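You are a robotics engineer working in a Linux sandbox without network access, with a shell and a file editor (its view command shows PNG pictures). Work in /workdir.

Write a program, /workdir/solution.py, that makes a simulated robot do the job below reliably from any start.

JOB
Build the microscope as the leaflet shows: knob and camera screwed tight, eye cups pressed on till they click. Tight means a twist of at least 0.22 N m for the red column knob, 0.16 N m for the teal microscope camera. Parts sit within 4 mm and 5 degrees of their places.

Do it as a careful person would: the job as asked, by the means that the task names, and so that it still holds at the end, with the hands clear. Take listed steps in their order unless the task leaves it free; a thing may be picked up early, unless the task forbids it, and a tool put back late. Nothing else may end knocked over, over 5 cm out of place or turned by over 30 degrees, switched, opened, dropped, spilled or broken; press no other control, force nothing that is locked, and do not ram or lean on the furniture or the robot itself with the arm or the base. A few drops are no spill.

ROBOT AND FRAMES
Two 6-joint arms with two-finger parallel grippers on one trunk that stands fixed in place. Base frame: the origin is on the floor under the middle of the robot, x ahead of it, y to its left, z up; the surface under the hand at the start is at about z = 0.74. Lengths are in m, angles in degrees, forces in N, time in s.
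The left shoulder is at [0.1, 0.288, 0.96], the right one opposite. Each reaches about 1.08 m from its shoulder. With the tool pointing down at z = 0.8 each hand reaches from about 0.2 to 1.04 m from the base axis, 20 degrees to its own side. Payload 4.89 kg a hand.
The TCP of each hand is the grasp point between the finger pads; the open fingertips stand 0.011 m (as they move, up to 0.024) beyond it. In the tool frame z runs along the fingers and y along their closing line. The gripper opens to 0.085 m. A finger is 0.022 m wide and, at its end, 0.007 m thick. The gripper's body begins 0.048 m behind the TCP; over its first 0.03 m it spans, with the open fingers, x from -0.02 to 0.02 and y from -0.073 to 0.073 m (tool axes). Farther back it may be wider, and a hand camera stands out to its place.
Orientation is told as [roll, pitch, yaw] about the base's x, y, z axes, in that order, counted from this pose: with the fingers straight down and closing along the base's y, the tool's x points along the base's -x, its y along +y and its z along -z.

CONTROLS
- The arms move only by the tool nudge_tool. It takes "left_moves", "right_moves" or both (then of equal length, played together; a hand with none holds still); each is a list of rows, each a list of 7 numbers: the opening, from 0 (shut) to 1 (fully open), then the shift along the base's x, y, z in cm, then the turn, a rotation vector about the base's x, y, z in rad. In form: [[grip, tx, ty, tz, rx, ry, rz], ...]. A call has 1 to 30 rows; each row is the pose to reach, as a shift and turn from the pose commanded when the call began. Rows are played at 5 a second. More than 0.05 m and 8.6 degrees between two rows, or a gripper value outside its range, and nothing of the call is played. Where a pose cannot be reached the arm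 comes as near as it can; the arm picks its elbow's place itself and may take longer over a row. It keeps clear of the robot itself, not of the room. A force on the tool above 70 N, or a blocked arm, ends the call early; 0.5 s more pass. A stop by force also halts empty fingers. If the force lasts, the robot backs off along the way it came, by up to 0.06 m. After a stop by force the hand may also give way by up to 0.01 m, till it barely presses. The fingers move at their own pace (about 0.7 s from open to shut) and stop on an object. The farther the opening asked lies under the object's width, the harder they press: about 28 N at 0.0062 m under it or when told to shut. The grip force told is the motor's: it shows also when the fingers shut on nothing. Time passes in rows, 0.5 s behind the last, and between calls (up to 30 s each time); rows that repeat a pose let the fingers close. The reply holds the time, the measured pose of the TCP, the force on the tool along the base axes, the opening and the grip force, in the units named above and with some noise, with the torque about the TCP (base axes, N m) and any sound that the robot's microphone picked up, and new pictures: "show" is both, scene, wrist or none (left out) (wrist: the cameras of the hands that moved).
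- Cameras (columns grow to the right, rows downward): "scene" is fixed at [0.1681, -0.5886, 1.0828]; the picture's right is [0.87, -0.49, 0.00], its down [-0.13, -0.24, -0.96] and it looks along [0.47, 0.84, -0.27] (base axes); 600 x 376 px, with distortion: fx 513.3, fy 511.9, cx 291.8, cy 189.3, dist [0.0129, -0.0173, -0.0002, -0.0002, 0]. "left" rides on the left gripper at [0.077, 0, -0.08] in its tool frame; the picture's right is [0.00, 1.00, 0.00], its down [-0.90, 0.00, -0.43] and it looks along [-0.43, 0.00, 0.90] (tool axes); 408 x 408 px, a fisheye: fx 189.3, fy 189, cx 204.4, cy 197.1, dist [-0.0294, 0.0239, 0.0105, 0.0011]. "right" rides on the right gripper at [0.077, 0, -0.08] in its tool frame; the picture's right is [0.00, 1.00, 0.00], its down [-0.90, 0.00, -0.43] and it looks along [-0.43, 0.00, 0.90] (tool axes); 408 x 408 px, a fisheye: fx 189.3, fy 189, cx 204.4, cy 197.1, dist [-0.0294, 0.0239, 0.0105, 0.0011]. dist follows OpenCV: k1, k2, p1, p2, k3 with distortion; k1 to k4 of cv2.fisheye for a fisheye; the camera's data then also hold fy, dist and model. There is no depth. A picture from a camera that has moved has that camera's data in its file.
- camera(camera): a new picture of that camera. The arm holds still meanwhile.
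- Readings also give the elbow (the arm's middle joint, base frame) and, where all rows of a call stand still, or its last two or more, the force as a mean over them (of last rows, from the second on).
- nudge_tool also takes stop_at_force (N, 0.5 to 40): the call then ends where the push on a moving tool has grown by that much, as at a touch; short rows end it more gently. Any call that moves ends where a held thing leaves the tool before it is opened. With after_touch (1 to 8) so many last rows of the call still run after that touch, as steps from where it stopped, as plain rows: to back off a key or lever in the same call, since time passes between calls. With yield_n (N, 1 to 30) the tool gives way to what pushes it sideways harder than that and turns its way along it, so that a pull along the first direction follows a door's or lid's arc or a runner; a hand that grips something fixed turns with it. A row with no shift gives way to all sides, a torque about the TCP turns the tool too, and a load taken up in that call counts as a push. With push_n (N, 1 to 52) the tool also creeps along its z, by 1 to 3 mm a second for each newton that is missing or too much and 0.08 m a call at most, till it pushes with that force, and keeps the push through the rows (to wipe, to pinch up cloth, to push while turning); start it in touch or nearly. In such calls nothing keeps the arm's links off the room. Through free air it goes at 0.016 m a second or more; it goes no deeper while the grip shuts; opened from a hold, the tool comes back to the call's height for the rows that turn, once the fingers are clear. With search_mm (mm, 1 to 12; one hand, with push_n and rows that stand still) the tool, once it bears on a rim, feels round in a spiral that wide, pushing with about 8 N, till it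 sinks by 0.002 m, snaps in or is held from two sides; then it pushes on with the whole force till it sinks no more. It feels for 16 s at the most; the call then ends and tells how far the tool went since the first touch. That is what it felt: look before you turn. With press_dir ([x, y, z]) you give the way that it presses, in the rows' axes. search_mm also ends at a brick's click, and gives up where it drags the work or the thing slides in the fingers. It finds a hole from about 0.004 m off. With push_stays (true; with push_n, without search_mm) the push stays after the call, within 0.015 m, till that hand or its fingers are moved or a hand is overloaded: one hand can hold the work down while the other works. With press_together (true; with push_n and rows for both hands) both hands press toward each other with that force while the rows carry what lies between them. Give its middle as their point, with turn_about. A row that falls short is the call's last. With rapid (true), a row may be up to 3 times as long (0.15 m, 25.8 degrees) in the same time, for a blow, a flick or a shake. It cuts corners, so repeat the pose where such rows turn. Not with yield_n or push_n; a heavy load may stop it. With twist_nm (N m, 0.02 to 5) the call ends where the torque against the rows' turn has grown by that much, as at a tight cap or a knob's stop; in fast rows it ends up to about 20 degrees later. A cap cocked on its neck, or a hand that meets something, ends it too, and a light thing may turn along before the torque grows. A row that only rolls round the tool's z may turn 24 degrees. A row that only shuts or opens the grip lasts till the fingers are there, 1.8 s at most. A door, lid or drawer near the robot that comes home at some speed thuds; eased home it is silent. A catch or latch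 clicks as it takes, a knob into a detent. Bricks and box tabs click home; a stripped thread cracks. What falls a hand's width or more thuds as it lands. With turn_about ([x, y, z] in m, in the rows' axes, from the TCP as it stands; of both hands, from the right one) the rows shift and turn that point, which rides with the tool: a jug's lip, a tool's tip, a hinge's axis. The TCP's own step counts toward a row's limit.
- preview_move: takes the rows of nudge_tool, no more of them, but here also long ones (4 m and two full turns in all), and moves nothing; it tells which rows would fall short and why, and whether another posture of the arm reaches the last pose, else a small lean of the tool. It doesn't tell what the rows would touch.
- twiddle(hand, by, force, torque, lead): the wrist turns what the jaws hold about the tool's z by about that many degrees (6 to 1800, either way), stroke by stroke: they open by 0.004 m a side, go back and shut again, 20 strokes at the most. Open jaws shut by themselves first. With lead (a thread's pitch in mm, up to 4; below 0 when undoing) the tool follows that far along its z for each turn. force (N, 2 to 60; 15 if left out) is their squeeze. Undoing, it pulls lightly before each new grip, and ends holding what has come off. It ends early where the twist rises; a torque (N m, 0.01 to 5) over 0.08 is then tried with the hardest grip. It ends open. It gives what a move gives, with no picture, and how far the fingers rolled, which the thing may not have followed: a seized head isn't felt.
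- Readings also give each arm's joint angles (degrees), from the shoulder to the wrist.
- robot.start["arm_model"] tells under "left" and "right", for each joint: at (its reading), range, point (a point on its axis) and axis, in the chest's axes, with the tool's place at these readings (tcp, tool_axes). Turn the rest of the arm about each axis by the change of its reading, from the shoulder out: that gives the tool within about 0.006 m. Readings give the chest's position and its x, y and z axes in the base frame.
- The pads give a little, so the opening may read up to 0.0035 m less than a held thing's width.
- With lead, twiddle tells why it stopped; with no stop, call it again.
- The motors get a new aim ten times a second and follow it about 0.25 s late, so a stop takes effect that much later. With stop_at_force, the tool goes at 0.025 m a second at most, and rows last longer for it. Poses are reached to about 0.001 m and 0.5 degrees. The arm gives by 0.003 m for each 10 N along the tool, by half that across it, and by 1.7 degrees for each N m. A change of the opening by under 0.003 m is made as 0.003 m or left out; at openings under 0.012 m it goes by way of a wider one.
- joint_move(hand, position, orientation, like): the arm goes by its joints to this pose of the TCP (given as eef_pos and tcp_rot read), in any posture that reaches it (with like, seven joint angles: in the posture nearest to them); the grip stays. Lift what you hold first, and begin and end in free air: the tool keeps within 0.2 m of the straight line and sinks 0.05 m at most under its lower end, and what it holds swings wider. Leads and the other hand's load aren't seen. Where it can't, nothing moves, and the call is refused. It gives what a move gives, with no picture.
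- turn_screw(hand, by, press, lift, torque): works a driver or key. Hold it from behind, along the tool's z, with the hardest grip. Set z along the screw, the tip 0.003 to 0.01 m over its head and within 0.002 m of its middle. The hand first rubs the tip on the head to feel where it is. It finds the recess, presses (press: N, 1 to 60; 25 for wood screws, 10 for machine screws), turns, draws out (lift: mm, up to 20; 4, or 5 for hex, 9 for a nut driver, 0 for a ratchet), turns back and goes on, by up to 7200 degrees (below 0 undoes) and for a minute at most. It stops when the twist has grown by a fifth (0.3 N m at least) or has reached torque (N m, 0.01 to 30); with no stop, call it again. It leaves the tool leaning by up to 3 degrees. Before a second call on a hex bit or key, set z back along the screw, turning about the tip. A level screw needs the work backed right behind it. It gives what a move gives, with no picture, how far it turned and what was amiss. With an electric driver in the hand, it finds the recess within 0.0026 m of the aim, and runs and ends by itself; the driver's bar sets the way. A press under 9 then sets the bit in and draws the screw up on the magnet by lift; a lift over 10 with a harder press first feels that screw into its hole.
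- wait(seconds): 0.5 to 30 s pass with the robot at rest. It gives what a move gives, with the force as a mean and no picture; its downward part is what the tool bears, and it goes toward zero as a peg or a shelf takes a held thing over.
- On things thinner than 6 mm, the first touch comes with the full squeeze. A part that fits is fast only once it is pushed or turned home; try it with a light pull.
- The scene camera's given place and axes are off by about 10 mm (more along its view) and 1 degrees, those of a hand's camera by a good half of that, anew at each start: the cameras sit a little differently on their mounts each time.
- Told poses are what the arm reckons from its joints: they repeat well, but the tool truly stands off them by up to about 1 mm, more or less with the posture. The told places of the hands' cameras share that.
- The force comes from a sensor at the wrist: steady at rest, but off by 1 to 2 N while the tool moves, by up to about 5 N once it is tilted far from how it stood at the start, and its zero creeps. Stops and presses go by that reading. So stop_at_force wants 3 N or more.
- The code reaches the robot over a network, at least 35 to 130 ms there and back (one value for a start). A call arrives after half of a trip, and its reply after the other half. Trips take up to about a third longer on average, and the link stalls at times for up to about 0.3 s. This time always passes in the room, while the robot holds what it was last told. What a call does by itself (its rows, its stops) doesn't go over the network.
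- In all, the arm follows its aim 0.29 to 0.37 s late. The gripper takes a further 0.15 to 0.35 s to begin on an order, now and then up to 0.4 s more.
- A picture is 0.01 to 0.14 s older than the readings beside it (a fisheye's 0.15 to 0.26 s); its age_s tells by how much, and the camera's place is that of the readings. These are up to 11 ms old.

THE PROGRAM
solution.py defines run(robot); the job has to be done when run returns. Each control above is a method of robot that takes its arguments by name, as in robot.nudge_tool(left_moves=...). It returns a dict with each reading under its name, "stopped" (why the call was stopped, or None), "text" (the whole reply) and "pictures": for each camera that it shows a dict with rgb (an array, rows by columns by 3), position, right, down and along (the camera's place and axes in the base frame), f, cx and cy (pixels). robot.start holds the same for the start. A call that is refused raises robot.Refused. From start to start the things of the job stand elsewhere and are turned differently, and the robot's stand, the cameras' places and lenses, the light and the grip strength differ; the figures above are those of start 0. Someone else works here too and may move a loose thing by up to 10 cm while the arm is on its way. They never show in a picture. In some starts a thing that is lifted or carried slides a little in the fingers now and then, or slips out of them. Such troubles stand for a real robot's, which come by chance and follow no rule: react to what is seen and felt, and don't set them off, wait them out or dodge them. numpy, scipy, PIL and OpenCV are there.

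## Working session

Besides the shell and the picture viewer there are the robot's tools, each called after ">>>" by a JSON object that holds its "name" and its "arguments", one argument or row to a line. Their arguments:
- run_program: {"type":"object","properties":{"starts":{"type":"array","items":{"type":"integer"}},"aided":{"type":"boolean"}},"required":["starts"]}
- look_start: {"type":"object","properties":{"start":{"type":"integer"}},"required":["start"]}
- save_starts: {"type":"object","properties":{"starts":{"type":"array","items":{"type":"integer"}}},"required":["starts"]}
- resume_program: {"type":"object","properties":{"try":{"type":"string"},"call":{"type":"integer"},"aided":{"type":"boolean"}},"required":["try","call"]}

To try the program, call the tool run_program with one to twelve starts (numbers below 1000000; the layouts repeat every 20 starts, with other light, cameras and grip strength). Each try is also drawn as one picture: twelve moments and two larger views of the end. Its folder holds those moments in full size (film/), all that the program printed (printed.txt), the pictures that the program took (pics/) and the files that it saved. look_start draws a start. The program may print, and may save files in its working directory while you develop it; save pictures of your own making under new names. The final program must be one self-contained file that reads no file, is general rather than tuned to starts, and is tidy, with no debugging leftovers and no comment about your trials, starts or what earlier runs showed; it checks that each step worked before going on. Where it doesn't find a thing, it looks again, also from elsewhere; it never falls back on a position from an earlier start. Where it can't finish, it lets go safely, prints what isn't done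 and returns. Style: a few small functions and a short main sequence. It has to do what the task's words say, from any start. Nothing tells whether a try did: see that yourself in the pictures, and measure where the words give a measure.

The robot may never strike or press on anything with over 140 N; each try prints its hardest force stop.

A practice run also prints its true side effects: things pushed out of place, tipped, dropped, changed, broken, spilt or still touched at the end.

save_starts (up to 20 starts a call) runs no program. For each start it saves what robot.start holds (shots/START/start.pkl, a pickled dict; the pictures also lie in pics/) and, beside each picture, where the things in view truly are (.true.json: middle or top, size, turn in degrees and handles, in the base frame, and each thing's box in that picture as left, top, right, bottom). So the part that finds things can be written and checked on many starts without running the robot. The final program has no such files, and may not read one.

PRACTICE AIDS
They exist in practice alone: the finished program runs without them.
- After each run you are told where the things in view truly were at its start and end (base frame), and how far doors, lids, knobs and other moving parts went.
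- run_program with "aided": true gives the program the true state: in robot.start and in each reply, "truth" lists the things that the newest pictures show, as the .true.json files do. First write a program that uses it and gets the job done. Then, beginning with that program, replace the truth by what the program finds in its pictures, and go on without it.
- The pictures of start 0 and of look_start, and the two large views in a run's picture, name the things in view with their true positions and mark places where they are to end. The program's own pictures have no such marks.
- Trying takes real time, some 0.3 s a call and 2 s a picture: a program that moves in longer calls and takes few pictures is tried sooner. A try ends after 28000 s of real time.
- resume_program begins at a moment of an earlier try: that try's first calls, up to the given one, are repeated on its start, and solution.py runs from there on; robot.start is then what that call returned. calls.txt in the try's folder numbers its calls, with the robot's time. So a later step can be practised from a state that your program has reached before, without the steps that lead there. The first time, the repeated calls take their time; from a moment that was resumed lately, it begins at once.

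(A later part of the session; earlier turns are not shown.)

View /workdir/v/a.png

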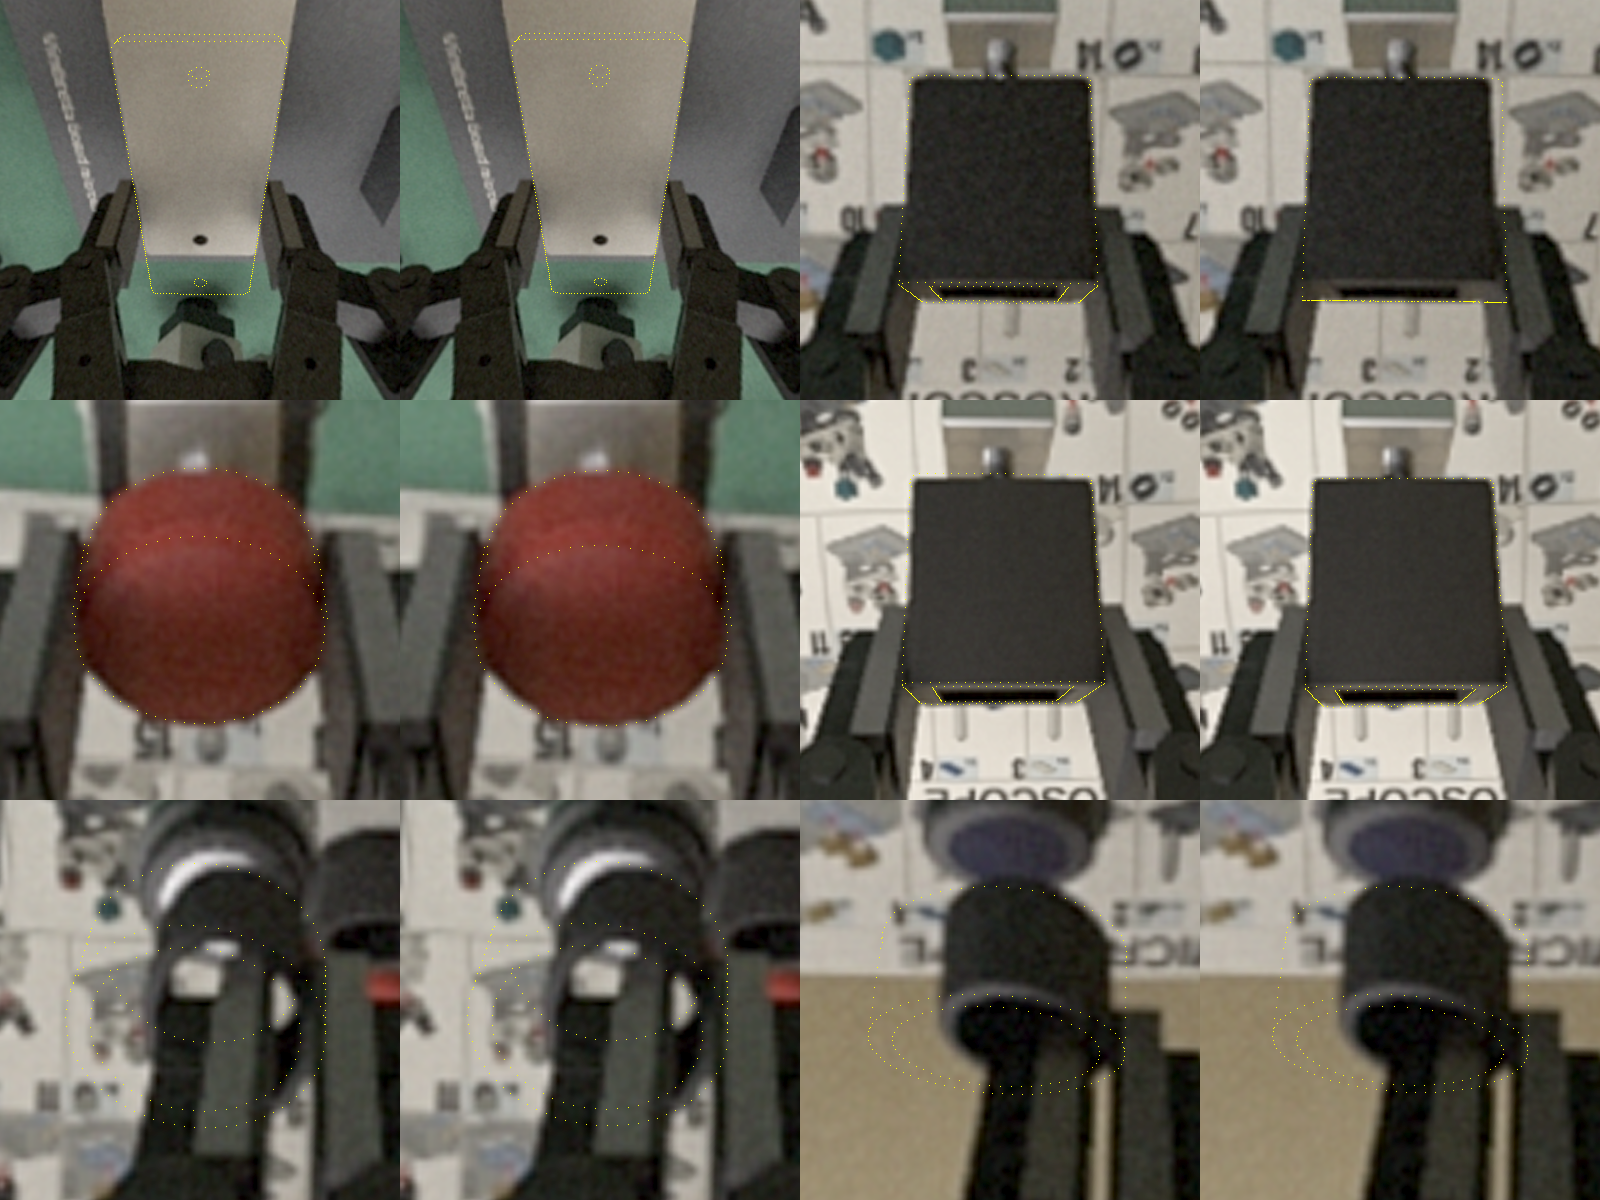

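```bash
cd /workdir && ls && wc -l src/*.py && cat mk.py && cat src/m1_geo.py src/m1b_parts.py
```

```text
M.npy
a.txt
an.py
an2.py
an3.py
ba.py
bench0.py
build.sh
cal.json
cal2.py
ed.py
fake.py
fit3.py
fit4.py
g.py
geo.py
leaf.py
lib0.py
load.py
mk.py
mkworlds.py
mounts.pkl
mounts2.pkl
ortho.py
pics
pm.json
pm.py
runs
shots
smoke.py
sol.py
solution.py
src
src_old
st.py
start0
t.py
t1.py
t2.py
t3.py
t_adj.py
t_col.py
t_dbg.py
t_find.py
t_obs.py
t_plan.py
t_sl.py
t_ver.py
t_why.py
top.py
tr.py
v
vw.py
wall.py
worlds.pkl
   21 src/d_cam.py
   22 src/d_common.py
   22 src/d_exp.py
   18 src/d_main.py
   20 src/d_room.py
   51 src/d_survey.py
   67 src/dev.py
  112 src/m1_geo.py
   51 src/m1b_parts.py
   73 src/m2_view.py
  163 src/m2b_fit.py
  136 src/m2c_find.py
  120 src/m3_arm.py
  175 src/m4_world.py
  128 src/m5_plan.py
  272 src/m6_task.py
 1451 total
"""python mk.py [last] [rundir call] [main=file]"""
import sys,base64,re
M="m1_geo m1b_parts m2_view m2b_fit m2c_find m3_arm m4_world m5_plan m6_task".split()
import os
M+=[m for m in ("m7_main",) if os.path.exists(f'/workdir/src/{m}.py')]
src=''.join(open(f'/workdir/src/{m}.py').read() for m in M)
a=[x for x in sys.argv[1:] if '=' not in x];kw=dict(x.split('=') for x in sys.argv[1:] if '=' in x)
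clean=''.join(l for l in src.splitlines(True) if not l.rstrip().endswith('#D'))
open('/workdir/sol.py','w').write(clean)
if a and a[0]=='final':
    open('/workdir/solution.py','w').write(clean);sys.exit()
last=int(a[0]) if a else 17
res='None'
if len(a)>2: res=repr((int(a[2]),base64.b64encode(open(f'/workdir/runs/{a[1]}/state_{a[2]}.pkl','rb').read())))
open('/workdir/solution.py','w').write(src+open('/workdir/src/dev.py').read()+f'LAST={last}\nRESUME={res}\n'+open(f"/workdir/src/{kw.get('main','d_main')}.py").read())
"""Build the microscope of the leaflet. Lengths are in mm, angles in degrees, poses are 4 x 4 matrices."""
import functools
import itertools
from collections import namedtuple

import cv2
import numpy as np
from numpy.linalg import inv, norm
from scipy.optimize import least_squares
from scipy.spatial.transform import Rotation

TABLE = 740.0
SAME = np.eye(4)
DOWN = np.diag([-1.0, 1, -1, 1])


class Trouble(Exception):
    """Something did not work out, but may at another attempt."""


class Defeat(Exception):
    """The job cannot be finished."""


# ---------------------------------------------------------------- poses and solids

def shift(x=0, y=0, z=0):
    pose = np.eye(4)
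    pose[:3, 3] = x, y, z
    return pose


def turn(axis, degrees):
    i, j = {"x": (1, 2), "y": (2, 0), "z": (0, 1)}[axis]
    pose = np.eye(4)
    pose[i, i] = pose[j, j] = np.cos(np.radians(degrees))
    pose[j, i] = np.sin(np.radians(degrees))
    pose[i, j] = -pose[j, i]
    return pose


def motion(six):
    """The pose of a shift and a rotation vector."""
    pose = shift(*six[:3])
    pose[:3, :3] = Rotation.from_rotvec(six[3:], degrees=True).as_matrix()
    return pose


def difference(start, end):
    """The shift and the rotation vector from one pose to another, in the base's axes."""
    rotation = Rotation.from_matrix(end[:3, :3] @ start[:3, :3].T)
    return np.r_[end[:3, 3] - start[:3, 3], rotation.as_rotvec(degrees=True)]


def apply(pose, points):
    return points @ pose[:3, :3].T + pose[:3, 3]


def rect(width, depth, radius=0.0, x=0.0, y=0.0):
    return x, y, width / 2, depth / 2, radius


def disc(diameter, x=0.0, y=0.0):
    return rect(diameter, diameter, diameter / 2, x, y)


Prism = namedtuple("Prism", "outline bottom top colour holes at bevel", defaults=((), SAME, 0.0))


def outline_distance(outline, points):
    x, y, a, b, r = outline
    u, v = np.abs(points[..., 0] - x) - a + r, np.abs(points[..., 1] - y) - b + r
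    return np.hypot(np.maximum(u, 0), np.maximum(v, 0)) + np.minimum(np.maximum(u, v), 0) - r


def distance(shape, points):
    """The signed distance of points from a list of prisms."""
    nearest = np.inf
    for prism in shape:
        local = apply(inv(prism.at), points)
        side = outline_distance(prism.outline, local)
        for hole in prism.holes:
            side = np.maximum(side, -outline_distance(hole, local))
        end = np.maximum(prism.bottom - local[..., 2], local[..., 2] - prism.top)
        outside = np.hypot(np.maximum(side, 0), np.maximum(end, 0))
        nearest = np.minimum(nearest, outside + np.minimum(np.maximum(side, end), 0))
    return nearest


def rim(outline, step):
    """Points round an outline, and their outward normals."""
    x, y, a, b, r = outline
    points, normals = [], []
    for normal in np.array([[1.0, 0], [0, 1], [-1, 0], [0, -1]]):
        tangent = np.array([-normal[1], normal[0]])
        half = abs(tangent @ [a, b]) - r
        along = spread(-half, half, step)
        points.append(normal * [a, b] + np.outer(along, tangent))
        normals.append(np.tile(normal, (len(along), 1)))
        arc = spread(0, r * np.pi / 2, step) / max(r, 1e-9)
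        normals.append(np.outer(np.cos(arc), normal) + np.outer(np.sin(arc), tangent))
        points.append((normal + tangent) * [a - r, b - r] + r * normals[-1])
    return np.vstack(points) + [x, y], np.vstack(normals)


def spread(low, high, step):
    count = int((high - low) / step + 0.5)
    return low + (np.arange(count) + 0.5) / max(count, 1) * (high - low)


def at_height(points, z):
    return np.c_[points, np.full(len(points), z)]


# ---------------------------------------------------------------- the parts, each with z = 0 at its foot

def pair(make):
    return [make(1), make(-1)]


def side_knobs(diameter, y, z, inner, outer):
    return pair(lambda s: Prism(disc(diameter), inner, outer, "black", at=shift(0, y, z) @ turn("y", 90 * s), bevel=0.5))


def tube_mouth(side):
    return shift(31 * side, -28.6, 52.7) @ turn("x", 30)


SHAPES = {
    "base": [Prism(rect(170.2, 220.2, 14.7), 0, 18, "grey", bevel=1), Prism(rect(49.5, 49.5, 2, 0, 75), 18, 48, "grey"),
             Prism(rect(24.6, 24.6, 0.5, 0, 75), 48, 187.6, "metal"), Prism(disc(5.7, 0, 75), 187.6, 200, "metal"),
             *pair(lambda s: Prism(disc(5.4, 50 * s, -35), 18, 35, "metal"))],
    "heat pad": [Prism(rect(119.7, 49.9, 3.5), 0, 8, "white", pair(lambda s: disc(6.2, 50 * s)))],
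    "board holder": [Prism(rect(119.4, 49.7, 3), 0, 11.8, "blue",
                           pair(lambda s: disc(6.4, 50 * s)) + pair(lambda s: rect(16.7, 40.8, 0, 28 * s)))],
    "jaw": [Prism(rect(15.5, 39.7), 0, 19, "beige"), Prism(rect(9.9, 39.7), 19, 24.8, "beige")],
    "long spacer": [Prism(rect(35.8, 35.8, 3), 0, 40, "black", [rect(25.7, 25.7)])],
    "short spacer": [Prism(rect(35.8, 35.8, 3), 0, 22, "black", [rect(25.7, 25.7)])],
    "ring light": [Prism(rect(39.6, 39.6, 3, 0, 63), 0, 27.8, "black", [rect(25.4, 25.4, 0, 0, 63)]),
                   Prism(disc(72, 0, -47), 0, 11.3, "black", [disc(46.2, 0, -47)]),
                   Prism(rect(28.2, 64, 0, 0, 17), 0, 9, "black"), Prism(disc(8, 0, 14.7), 9, 9.1, "red")],
    "focus arm": [Prism(rect(55.8, 164, 4), 0, 18, "white", [rect(44.7, 48.7, 0, 0, -50), rect(25.5, 25.5, 0, 0, 60)]),
                  Prism(rect(44, 73.8, 4, 0, 45), 18, 50, "white", [rect(25.5, 25.5, 0, 0, 60)]),
                  *side_knobs(28.6, 26, 34, 22, 36.3)],
    "knob": [Prism(disc(33.5), 0, 16.5, "red", bevel=0.5)],
    "zoom body": [Prism(rect(52, 56, 3), 33, 74.3, "white", bevel=0.7), Prism(rect(35.8, 39.7), 74.3, 84, "metal"),
                  Prism(rect(43.6, 47.6), 14.3, 33, "black"), Prism(disc(36.3), 0, 14.3, "black"),
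                  *side_knobs(24.6, 0, 54.3, 26, 34.6), *pair(lambda s: Prism(disc(14, 9 * s), 84, 84.1, "glass"))],
    "head": [Prism(rect(55.7, 63.9, 3, 0, 7.2), 0, 28.5, "white"),
             Prism(disc(29.6, 0, 23.3), 28.5, 52, "black", [disc(25, 0, 23.3)]),
             *pair(lambda s: Prism(disc(29.6), -23.7, 0, "black", [disc(25)], tube_mouth(s))),
             *pair(lambda s: Prism(disc(34), -36, -23.7, "white", (), tube_mouth(s)))],
    "eyepiece": [Prism(disc(22.4), 0, 20, "metal"), Prism(disc(29.7), 20, 39.5, "black"),
                 Prism(disc(25.8), 39.5, 48.5, "black"), Prism(disc(18), 48.5, 48.6, "glass")],
    "eye cup": [Prism(disc(33.8), 0, 14.8, "black", [disc(27.4)])],
    "adapter": [Prism(disc(22.5), 0, 20.5, "metal"), Prism(disc(30.3), 20.5, 37.3, "metal"),
                Prism(disc(22.7), 37.3, 43, "metal"), Prism(disc(15.6), 43, 43.1, "glass")],
    "camera": [Prism(rect(37.5, 37.5, 2), 6, 38, "teal", bevel=0.6), Prism(disc(31), 0, 6, "black")],
    "socket": [Prism(rect(14.5, 5), 38, 38.1, "black")],
    "leaflet": [Prism(rect(421, 190), 0, 2, "white"),
                Prism(rect(421, 2), 0, 335, "white", at=shift(0, -94) @ turn("x", -28.6))],
    "power supply": [Prism(rect(106, 180, 3), 0, 138, "slate")],
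}
```

```bash
cd /workdir && cat src/m2_view.py src/m2b_fit.py src/m2c_find.py
```

```text
# ---------------------------------------------------------------- pictures

CAMERA = shift(77, 0, -80) @ turn("y", -25.45) @ turn("z", 90)


class View:
    """A picture of a hand's fisheye camera; its place follows the arm's calibration."""

    def __init__(self, arm, picture):
        self.arm, self.tool, self.width, self.lens, self.rgb = arm, arm.pose, arm.width, picture, picture["rgb"]
        self.smooth = cv2.GaussianBlur(self.rgb.astype(np.float32), (0, 0), 0.6) + 1

    @property
    def pose(self):
        return self.tool @ CAMERA @ motion(self.arm.mount)

    def bend(self, angle):
        return angle * np.polyval([*self.lens["dist"][::-1], 1], angle * angle)

    def project(self, points):
        local = apply(inv(self.pose), points)
        radius = np.hypot(local[..., 0], local[..., 1]) + 1e-9
        flat = local[..., :2] * (self.bend(np.arctan2(radius, local[..., 2])) / radius)[..., None]
        return flat * [self.lens["f"], self.lens["fy"]] + [self.lens["cx"], self.lens["cy"]]

    def rays(self, pixels):
        """Directions of pixels, in the camera's axes."""
        flat = (pixels - [self.lens["cx"], self.lens["cy"]]) / [self.lens["f"], self.lens["fy"]]
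        radius, angles = norm(flat, axis=-1, keepdims=True) + 1e-9, np.linspace(0, 1.6, 2000)
        angle = np.interp(radius, self.bend(angles), angles)
        return np.concatenate([flat / radius * np.sin(angle), np.cos(angle)], -1)

    def open_area(self):
        """The pixels that show neither the lens's rim nor the hand itself."""
        rays = self.rays(np.indices(self.rgb.shape[1::-1]).T).astype(np.float32)
        hand = hand_balls(self.width)
        centres = apply(inv(self.pose) @ self.tool, hand[:, :3])
        area = (rays[..., 2] > 0.46) & (rays[..., 1] < 0.75)
        for centre, radius in zip(centres, hand[:, 3] + 1.5):
            if norm(centre) > radius + 35:
                area &= rays @ centre.astype(np.float32) < np.sqrt(centre @ centre - radius ** 2)
        return area


def sample(image, pixels, how=cv2.INTER_LINEAR):
    return cv2.remap(image, pixels.astype(np.float32), None, how)


def calibrate(arm, views):
    """Find how the camera sits on the hand, from the features that its pictures share."""
    sift, features, matches = cv2.SIFT_create(1500, contrastThreshold=0.02, enable_precise_upscale=True), [], []
    for view in views:
        grey = cv2.cvtColor(view.rgb, cv2.COLOR_RGB2GRAY)
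        points, codes = sift.detectAndCompute(grey, cv2.erode(view.open_area.astype(np.uint8), np.ones((9, 9))))
        features.append((view, view.rays(np.array([point.pt for point in points])), codes))
    for (one, rays1, codes1), (two, rays2, codes2) in itertools.combinations(features, 2):
        best = [a for a, b in cv2.BFMatcher().knnMatch(codes1, codes2, k=2) if a.distance < 0.7 * b.distance]
        matches.append((one, rays1[[m.queryIdx for m in best]], two, rays2[[m.trainIdx for m in best]]))

    def errors(mount):
        arm.mount, gaps = mount, [mount / [8, 8, 12, 0.6, 0.6, 0.6] / 3]
        for one, rays1, two, rays2 in matches:
            a, b, line = rays1 @ one.pose[:3, :3].T, rays2 @ two.pose[:3, :3].T, two.pose[:3, 3] - one.pose[:3, 3]
            scale = np.hypot(norm(np.cross(a, line), axis=1), norm(np.cross(b, line), axis=1))
            gaps.append(one.lens["f"] * (np.cross(a, b) @ line) / scale)
        return np.concatenate(gaps)

    for scale in (3, 1, 0.4):
        arm.mount = least_squares(errors, arm.mount, loss="cauchy", f_scale=scale).x
    return errors(arm.mount)


# ---------------------------------------------------------------- fitting shapes to edges

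class Thing:
    def __init__(self, name, pose, shape=None):
        self.name, self.pose, self.shape, self.missing = name, pose, shape or SHAPES[name], False
        self.points = np.vstack([apply(p.at, at_height(rim(p.outline, 8)[0], z))
                                 for p in self.shape for z in (p.bottom, (p.bottom + p.top) / 2, p.top)])
        self.radius = norm(self.points, axis=1).max()


def edges(shape, eye, step):
    """Points and directions of a shape's rims, and of its contours as seen from the eye."""
    points, tangents = [], []
    for prism in shape:
        local, found = apply(inv(prism.at), eye), []
        for outline, bevel in [(prism.outline, prism.bevel)] + [(hole, 0) for hole in prism.holes]:
            ring, normals = rim(outline, step)
            for z in {prism.bottom + bevel, prism.top - bevel}:
                found.append((at_height(ring - bevel * normals, z), at_height(normals @ [[0, 1], [-1, 0]], 0)))
        x, y, a, b, r = prism.outline
        heights = spread(prism.bottom, prism.top, step)
        for corner, side in itertools.product(np.array([[1, 1], [1, -1], [-1, 1], [-1, -1]]), (1, -1)):
            centre = corner * [a - r, b - r] + [x, y]
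            sight = local[:2] - centre
            angle = np.arctan2(sight[1], sight[0]) + side * np.arccos(min(1, r / norm(sight)))
            normal = np.array([np.cos(angle), np.sin(angle)])
            if (normal * corner > 0).all() and norm(sight) > r:
                found.append((np.c_[np.tile(centre + r * normal, (len(heights), 1)), heights],
                              np.tile([0, 0, 1.0], (len(heights), 1))))
        points += [apply(prism.at, p) for p, _ in found]
        tangents += [t @ prism.at[:3, :3].T for _, t in found]
    return np.vstack(points), np.vstack(tangents)


def crossing(outline, eye, rays, grow):
    """Where rays enter and leave an outline."""
    x, y, a, b, r = outline
    angles = np.arange(24) * np.pi / 12
    normals = np.c_[np.cos(angles), np.sin(angles)]
    speed = rays[:, :2] @ normals.T + 1e-12
    at = (np.abs(normals) @ [a - r, b - r] + r + grow + normals @ ([x, y] - eye[:2])) / speed
    return np.where(speed < 0, at, -np.inf).max(1), np.where(speed > 0, at, np.inf).min(1)


def hidden(thing, eye, points, grow):
    """Which points lie behind a thing that is grown by so much."""
    covered = np.zeros(len(points), bool)
    sights, centre = points - eye, thing.pose[:3, 3] - eye
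    near = np.flatnonzero(norm(np.cross(sights, centre), axis=1) < (thing.radius + 5) * norm(sights, axis=1))
    for prism in thing.shape if len(near) else ():
        back, more = inv(thing.pose @ prism.at), grow - prism.bevel
        origin, rays = apply(back, eye), sights[near] @ back[:3, :3].T + 1e-12
        ends = (np.array([[prism.bottom - more], [prism.top + more]]) - origin[2]) / rays[:, 2]
        enter, leave = crossing(prism.outline, origin, rays, more)
        enter, leave = np.maximum(enter, ends.min(0)).clip(0), np.minimum(leave, ends.max(0)).clip(None, 1)
        hit = (enter < leave) & (prism.top - prism.bottom + 2 * more > 0)
        for hole in prism.holes:
            first, last = crossing(hole, origin, rays, -more)
            hit &= (first > enter) | (last < leave)
        covered[near] |= hit
    return covered


def seek(image, pixels, normals, reach):
    """The offset and the strength of the edge next to each pixel, along its normal."""
    steps = np.arange(-reach - 1, reach + 1.1, 0.5)
    lines = pixels[:, None] + normals[:, None] * steps[:, None]
    profile = sum(sample(image, lines + k * (normals @ [[0, 1], [-1, 0]])[:, None], cv2.INTER_CUBIC) for k in (-1, 0, 1))
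    slope = norm(profile[:, 2:] - profile[:, :-2], axis=2) / 3
    before, middle, after, steps = slope[:, :-2], slope[:, 1:-1], slope[:, 2:], steps[2:-2]
    merit = middle * (middle >= before) * (middle > after) * np.exp(-(steps / reach) ** 2)
    best = np.arange(len(pixels)), merit.argmax(1)
    bend = np.minimum(before - 2 * middle + after, -1e-6)[best]
    found = merit[best] > 0
    return found * (steps[best[1]] + 0.25 * (before - after)[best] / bend), found * middle[best]


Marks = namedtuple("Marks", "view thing points pixels normals weights")


def measure(view, thing, others, reach):
    """Pair the visible edges of a thing with edges in a picture."""
    eye = view.pose[:3, 3]
    grain = norm(eye - thing.pose[:3, 3]) / view.lens["f"]
    points, tangents = edges(thing.shape, apply(inv(thing.pose), eye), max(1.5, 2.5 * grain))
    places = apply(thing.pose, points)
    seen = sample(view.open_area.astype(np.uint8), view.project(places)[None], cv2.INTER_NEAREST)[0] > 0
    for other in others:
        seen[seen] = ~hidden(other, eye, places[seen], -0.4 if other is thing else 1.0)
    if seen.sum() < 8:
        return None
    pixels = view.project(places[seen])
    normals = (view.project(apply(thing.pose, points + 0.1 * tangents)[seen]) - pixels) @ [[0, 1], [-1, 0]]
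    normals /= norm(normals, axis=1, keepdims=True) + 1e-9
    offsets, strengths = seek(view.smooth, pixels, normals, reach)
    return Marks(view, thing, points[seen], pixels + normals * offsets[:, None], normals, ((strengths - 3) / 12).clip(0, 1))


def misfit(marks):
    return ((marks.view.project(apply(marks.thing.pose, marks.points)) - marks.pixels) * marks.normals).sum(1)


def fit(pairs, others, assign, spreads, reaches):
    """Adjust the numbers that assign() takes till the things match their views; tell the share of edges that do."""
    values, spreads = np.zeros(len(spreads)), np.array(spreads, float)
    for reach in reaches:
        assign(values)
        marks = list(filter(None, (measure(view, thing, others, reach) for view, thing in pairs)))
        if not marks:
            return 0.0
        weights, slopes = np.concatenate([m.weights for m in marks]), []
        for nudge in np.vstack([np.diag(spreads) * 1e-3, 0 * spreads]):
            assign(values + nudge)
            slopes.append(np.concatenate([misfit(m) for m in marks]))
        errors, step = slopes.pop(), np.zeros(len(values))
        slopes = (np.array(slopes) - errors) * 1e3
        for _ in range(8):
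            trusted = slopes * weights / (1 + ((errors + step @ slopes) / (reach / 4)) ** 2) ** 2
            step = -np.linalg.solve(trusted @ slopes.T + np.eye(len(values)), trusted @ errors + values / spreads)
        values += step * spreads
    assign(values)
    return np.mean(weights * (np.abs(errors + step @ slopes) < 0.8))


FLAT = (10, 10, 0, 0, 0, 10)


def locate(thing, views, others, spreads=FLAT, reaches=(5, 3, 2, 1.5), about=None, riders=()):
    """Fit a thing's pose. The spreads tell how far it may shift and turn in the axes of about, or in its own."""
    about = thing.pose if about is None else about
    free, relative = np.flatnonzero(spreads), {each: inv(about) @ each.pose for each in (thing, *riders)}

    def assign(values):
        moved = about @ motion(values @ np.eye(6)[free])
        for each, pose in relative.items():
            each.pose = moved @ pose

    return fit(list(itertools.product(views, relative)), {thing, *others}, assign, np.array(spreads)[free], reaches)


def in_sight(view, thing, others):
    """The share of a thing that a view should show."""
    places = apply(thing.pose, thing.points)
    seen = sample(view.open_area.astype(np.uint8), view.project(places)[None], cv2.INTER_NEAREST)[0] > 0
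    for other in set(others) - {thing}:
        seen[seen] = ~hidden(other, view.pose[:3, 3], places[seen], 2)
    return seen.mean()


def adjust(arm, views, things, others):
    """Fit how the camera sits on the hand, together with the places of things that stand on the bench."""
    mount, poses = arm.mount, [thing.pose for thing in things]

    def assign(values):
        arm.mount = mount + values[:6]
        for thing, pose, (x, y, yaw) in zip(things, poses, values[6:].reshape(-1, 3)):
            thing.pose = pose @ shift(x, y) @ turn("z", yaw)

    pairs = [(view, thing) for view in views for thing in others
             if view.arm is arm and norm(view.pose[:3, 3] - thing.pose[:3, 3]) < 520]
    return fit(pairs, others, assign, [2, 2, 3, 0.2, 0.2, 0.2] + [5] * 3 * len(things), (2.5, 1.5, 1.5))


# ---------------------------------------------------------------- finding things by their colours

# The mean and spread of log green, log red/green and log blue/green, all counted from the bench mat's.
COLOURS = {"mat": ((0, 0, 0), (0.6, 0.08, 0.08)), "black": ((-1.2, 0.28, 0.1), (0.5, 0.25, 0.25)),
           "white": ((0.7, 0.4, 0.14), (0.45, 0.1, 0.1)), "grey": ((-0.2, 0.37, 0.22), (0.4, 0.1, 0.08)),
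           "blue": ((-0.5, -0.12, 0.62), (0.7, 0.15, 0.18)), "teal": ((0, -0.08, 0.35), (0.5, 0.14, 0.12)),
           "beige": ((0.1, 0.54, -0.3), (0.5, 0.13, 0.13)), "red": ((-0.5, 1.2, 0.1), (0.6, 0.35, 0.2)),
           "glass": ((-0.6, 0.37, 0.5), (0.7, 0.12, 0.22)), "metal": ((0, 0.38, 0.18), (0.9, 0.13, 0.2)),
           "slate": ((0, 0.3, 0.3), (0.5, 0.07, 0.07))}
CELL = 3.0


def greenish(view):
    red, green, blue = view.smooth.transpose(2, 0, 1)
    return (green > 1.25 * red) & (green > 1.05 * blue) & (green > 25) & view.open_area


def likeness(view):
    """How well each pixel matches each colour."""
    logs = np.log(view.smooth) @ np.float32([[0, 1, 0], [1, -1, -1], [0, 0, 1]])
    logs -= np.median(logs[greenish(view)], 0)
    return {name: view.open_area * np.exp(-0.5 * (((logs - np.float32(mean)) / np.float32(width)) ** 2).sum(2))
            for name, (mean, width) in COLOURS.items()}


def grid(xs, ys, z):
    return np.stack(np.meshgrid(xs, ys, [z], indexing="ij"), -1)[:, :, 0]


def find_bench(views):
    """The bench top's frame: at its front left corner, with x into the depth and y to the left."""
    cells = grid(np.arange(-300, 1700, 4.0), np.arange(-1700, 1200, 4.0), TABLE)
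    votes, looks = np.zeros((2, *cells.shape[:2]))
    for view in views:
        pixels, weight = view.project(cells), norm(cells - view.pose[:3, 3], axis=2) ** -4
        votes += weight * sample(greenish(view).astype(np.float32), pixels)
        looks += weight * sample(view.open_area.astype(np.float32), pixels)
    mat = cv2.morphologyEx((votes > 0.5 * looks).astype(np.uint8), cv2.MORPH_OPEN, np.ones((5, 5)))
    _, labels, sizes, _ = cv2.connectedComponentsWithStats(cv2.dilate(mat, np.ones((11, 11))))
    points = cells[(labels == 1 + sizes[1:, 4].argmax()) & (mat > 0)][:, :2]
    _, (depth, length), angle = cv2.minAreaRect(points.astype(np.float32))
    frame = turn("z", (angle + 90 * (depth > length) + 90) % 180 - 90)
    local = points @ frame[:2, :2]
    return frame @ shift(local[:, 0].min(), local[:, 1].max(), TABLE)


class Chart:
    """What some views say about the colours at each height over a patch of the bench."""

    def __init__(self, views, frame, depth, length):
        self.views, self.frame, self.maps = views, frame, [likeness(view) for view in views]
        self.cells = grid(np.arange(0, depth, CELL), np.arange(0, length, CELL), 0)
        self.places = apply(frame, self.cells)
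        self.weights = [np.float32((400 / norm(self.places - view.pose[:3, 3], axis=2)) ** 3) for view in views]
        self.pixels, self.layer = functools.lru_cache(8)(self.pixels), functools.cache(self.layer)

    def pixels(self, z):
        return [view.project(self.places + [0, 0, z]).astype(np.float32) for view in self.views]

    def layer(self, colour, z):
        """The log of the chance that a point at this height has the colour, is "solid", or shows the "mat" behind it."""
        power, total, looks = (3 if colour in ("mat", "solid") else 1), 0, 0.02
        for view, maps, weight, pixels in zip(self.views, self.maps, self.weights, self.pixels(z)):
            total += weight * sample(maps.get(colour, maps["mat"]), pixels) ** power
            looks += weight * sample(view.open_area.astype(np.float32), pixels)
        chance = (total / looks) ** (1 / power)
        return np.log(0.05 + np.pad(1 - chance if colour == "solid" else chance, 100))

    def match(self, probes, yaw):
        """How well the probes match at each place, from 0 to 1."""
        (rows, columns), score = self.cells.shape[:2], 0
        for colour, points in probes.items():
            steps = np.rint(apply(turn("z", yaw), points) / CELL).astype(int) + 100
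            score += sum(self.layer(colour, 4 * z)[i:i + rows, j:j + columns]
                         for (i, j, _), z in zip(steps, np.rint(points[:, 2] / 4))) / len(points)
        return np.exp(score / len(probes))

    def guesses(self, thing, probes, others):
        """Likely poses of a thing that stands on the bench beside the others, with their scores, best first."""
        period = 360 // FOLDS.get(thing.name, 1)
        yaws = np.arange(0, period, min(15, 500 / thing.radius))
        scores = np.array([self.match(probes, yaw) for yaw in yaws])
        for other in others:
            near = norm(self.places - other.pose[:3, 3], axis=2) < other.radius + 10
            scores[:, near] *= distance(other.shape, apply(inv(other.pose), self.places[near] + [0, 0, 7])) > 10
        while True:
            k, i, j = np.unravel_index(scores.argmax(), scores.shape)
            yield scores[k, i, j], self.frame @ shift(*self.cells[i, j]) @ turn("z", yaws[k])
            alike = np.abs((yaws - yaws[k] + period / 2) % period - period / 2) <= 45
            scores[alike[:, None, None] & (norm(self.cells - self.cells[i, j], axis=2) < 25)] = 0

    def find(self, thing, others):
        """Put a thing where its colours and edges match best, and tell how well they do."""
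        results = []
        for score, thing.pose in itertools.islice(self.guesses(thing, probes_of(thing), others), 6):
            if results and score < 0.85 * results[0][2]:
                break
            views = sorted(self.views, key=lambda view: norm(view.pose[:3, 3] - thing.pose[:3, 3]))[:7]
            results.append((locate(thing, views, others, reaches=(4, 2.5, 1.5)), thing.pose, score))
        share, thing.pose, score = max(results, key=lambda result: result[0] * result[2])
        return share * score


FOLDS = {"heat pad": 2, "board holder": 2, "jaw": 2, "zoom body": 2, "long spacer": 4, "short spacer": 4, "camera": 4,
         "knob": 24, "eyepiece": 24, "eye cup": 24, "adapter": 24}


def probes_of(thing):
    """Points on a thing's upper faces by colour, points in it, and points round it through which the mat shows."""
    rng, faces, solid = np.random.default_rng(0), {}, []
    for prism in thing.shape:
        x, y, a, b, _ = prism.outline
        points = rng.uniform([x - a, y - b, prism.bottom], [x + a, y + b, prism.top], (600, 3))
        top = apply(prism.at, at_height(points[:, :2], prism.top))
        keep = distance([prism._replace(bottom=-999, top=999)], top) < -1
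        top = top[keep & (distance(thing.shape, top + [0, 0, 0.5]) > 0.4) & (distance(thing.shape, top + [0, 0, 9]) > 4)][:30]
        if min(a, b) > 4.5 and len(top) and prism.at is SAME:
            faces.setdefault(prism.colour, []).append(top)
        if min(a, b) > 4.5:
            solid.append(top if prism.colour in ("metal", "glass") else apply(prism.at, points[keep][:30]))
    low, high = thing.points.min(0) - 12, thing.points.max(0) + 12
    points = rng.uniform([low[0], low[1], -20], [high[0], high[1], min(high[2], 70)], (8000, 3)).clip([-999, -999, 0])
    gap, beneath = distance(thing.shape, points), [points * [1, 1, 0] + [0, 0, z] for z in (1, 20, 35, 50)]
    free = (gap > 6) & (gap < 14) & (np.min([distance(thing.shape, p) for p in beneath], 0) > 6 - 0.3 * points[:, 2])
    faces.update(solid=solid, mat=[points[free]])
    return {colour: rng.permutation(np.vstack(found))[:90 if colour == "mat" else 45] for colour, found in faces.items()}


def front_probes(thing):
    """Probes for a big thing whose far side is out of sight: its rim, and the mat before it."""
    prism = thing.shape[0]
    ring, normals = rim(prism.outline, 12)
    return {prism.colour: at_height(ring - 5 * normals, prism.top)[ring[:, 1] < 90],
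            "mat": at_height(ring + 7 * normals, 0)[ring[:, 1] < -55]}
```

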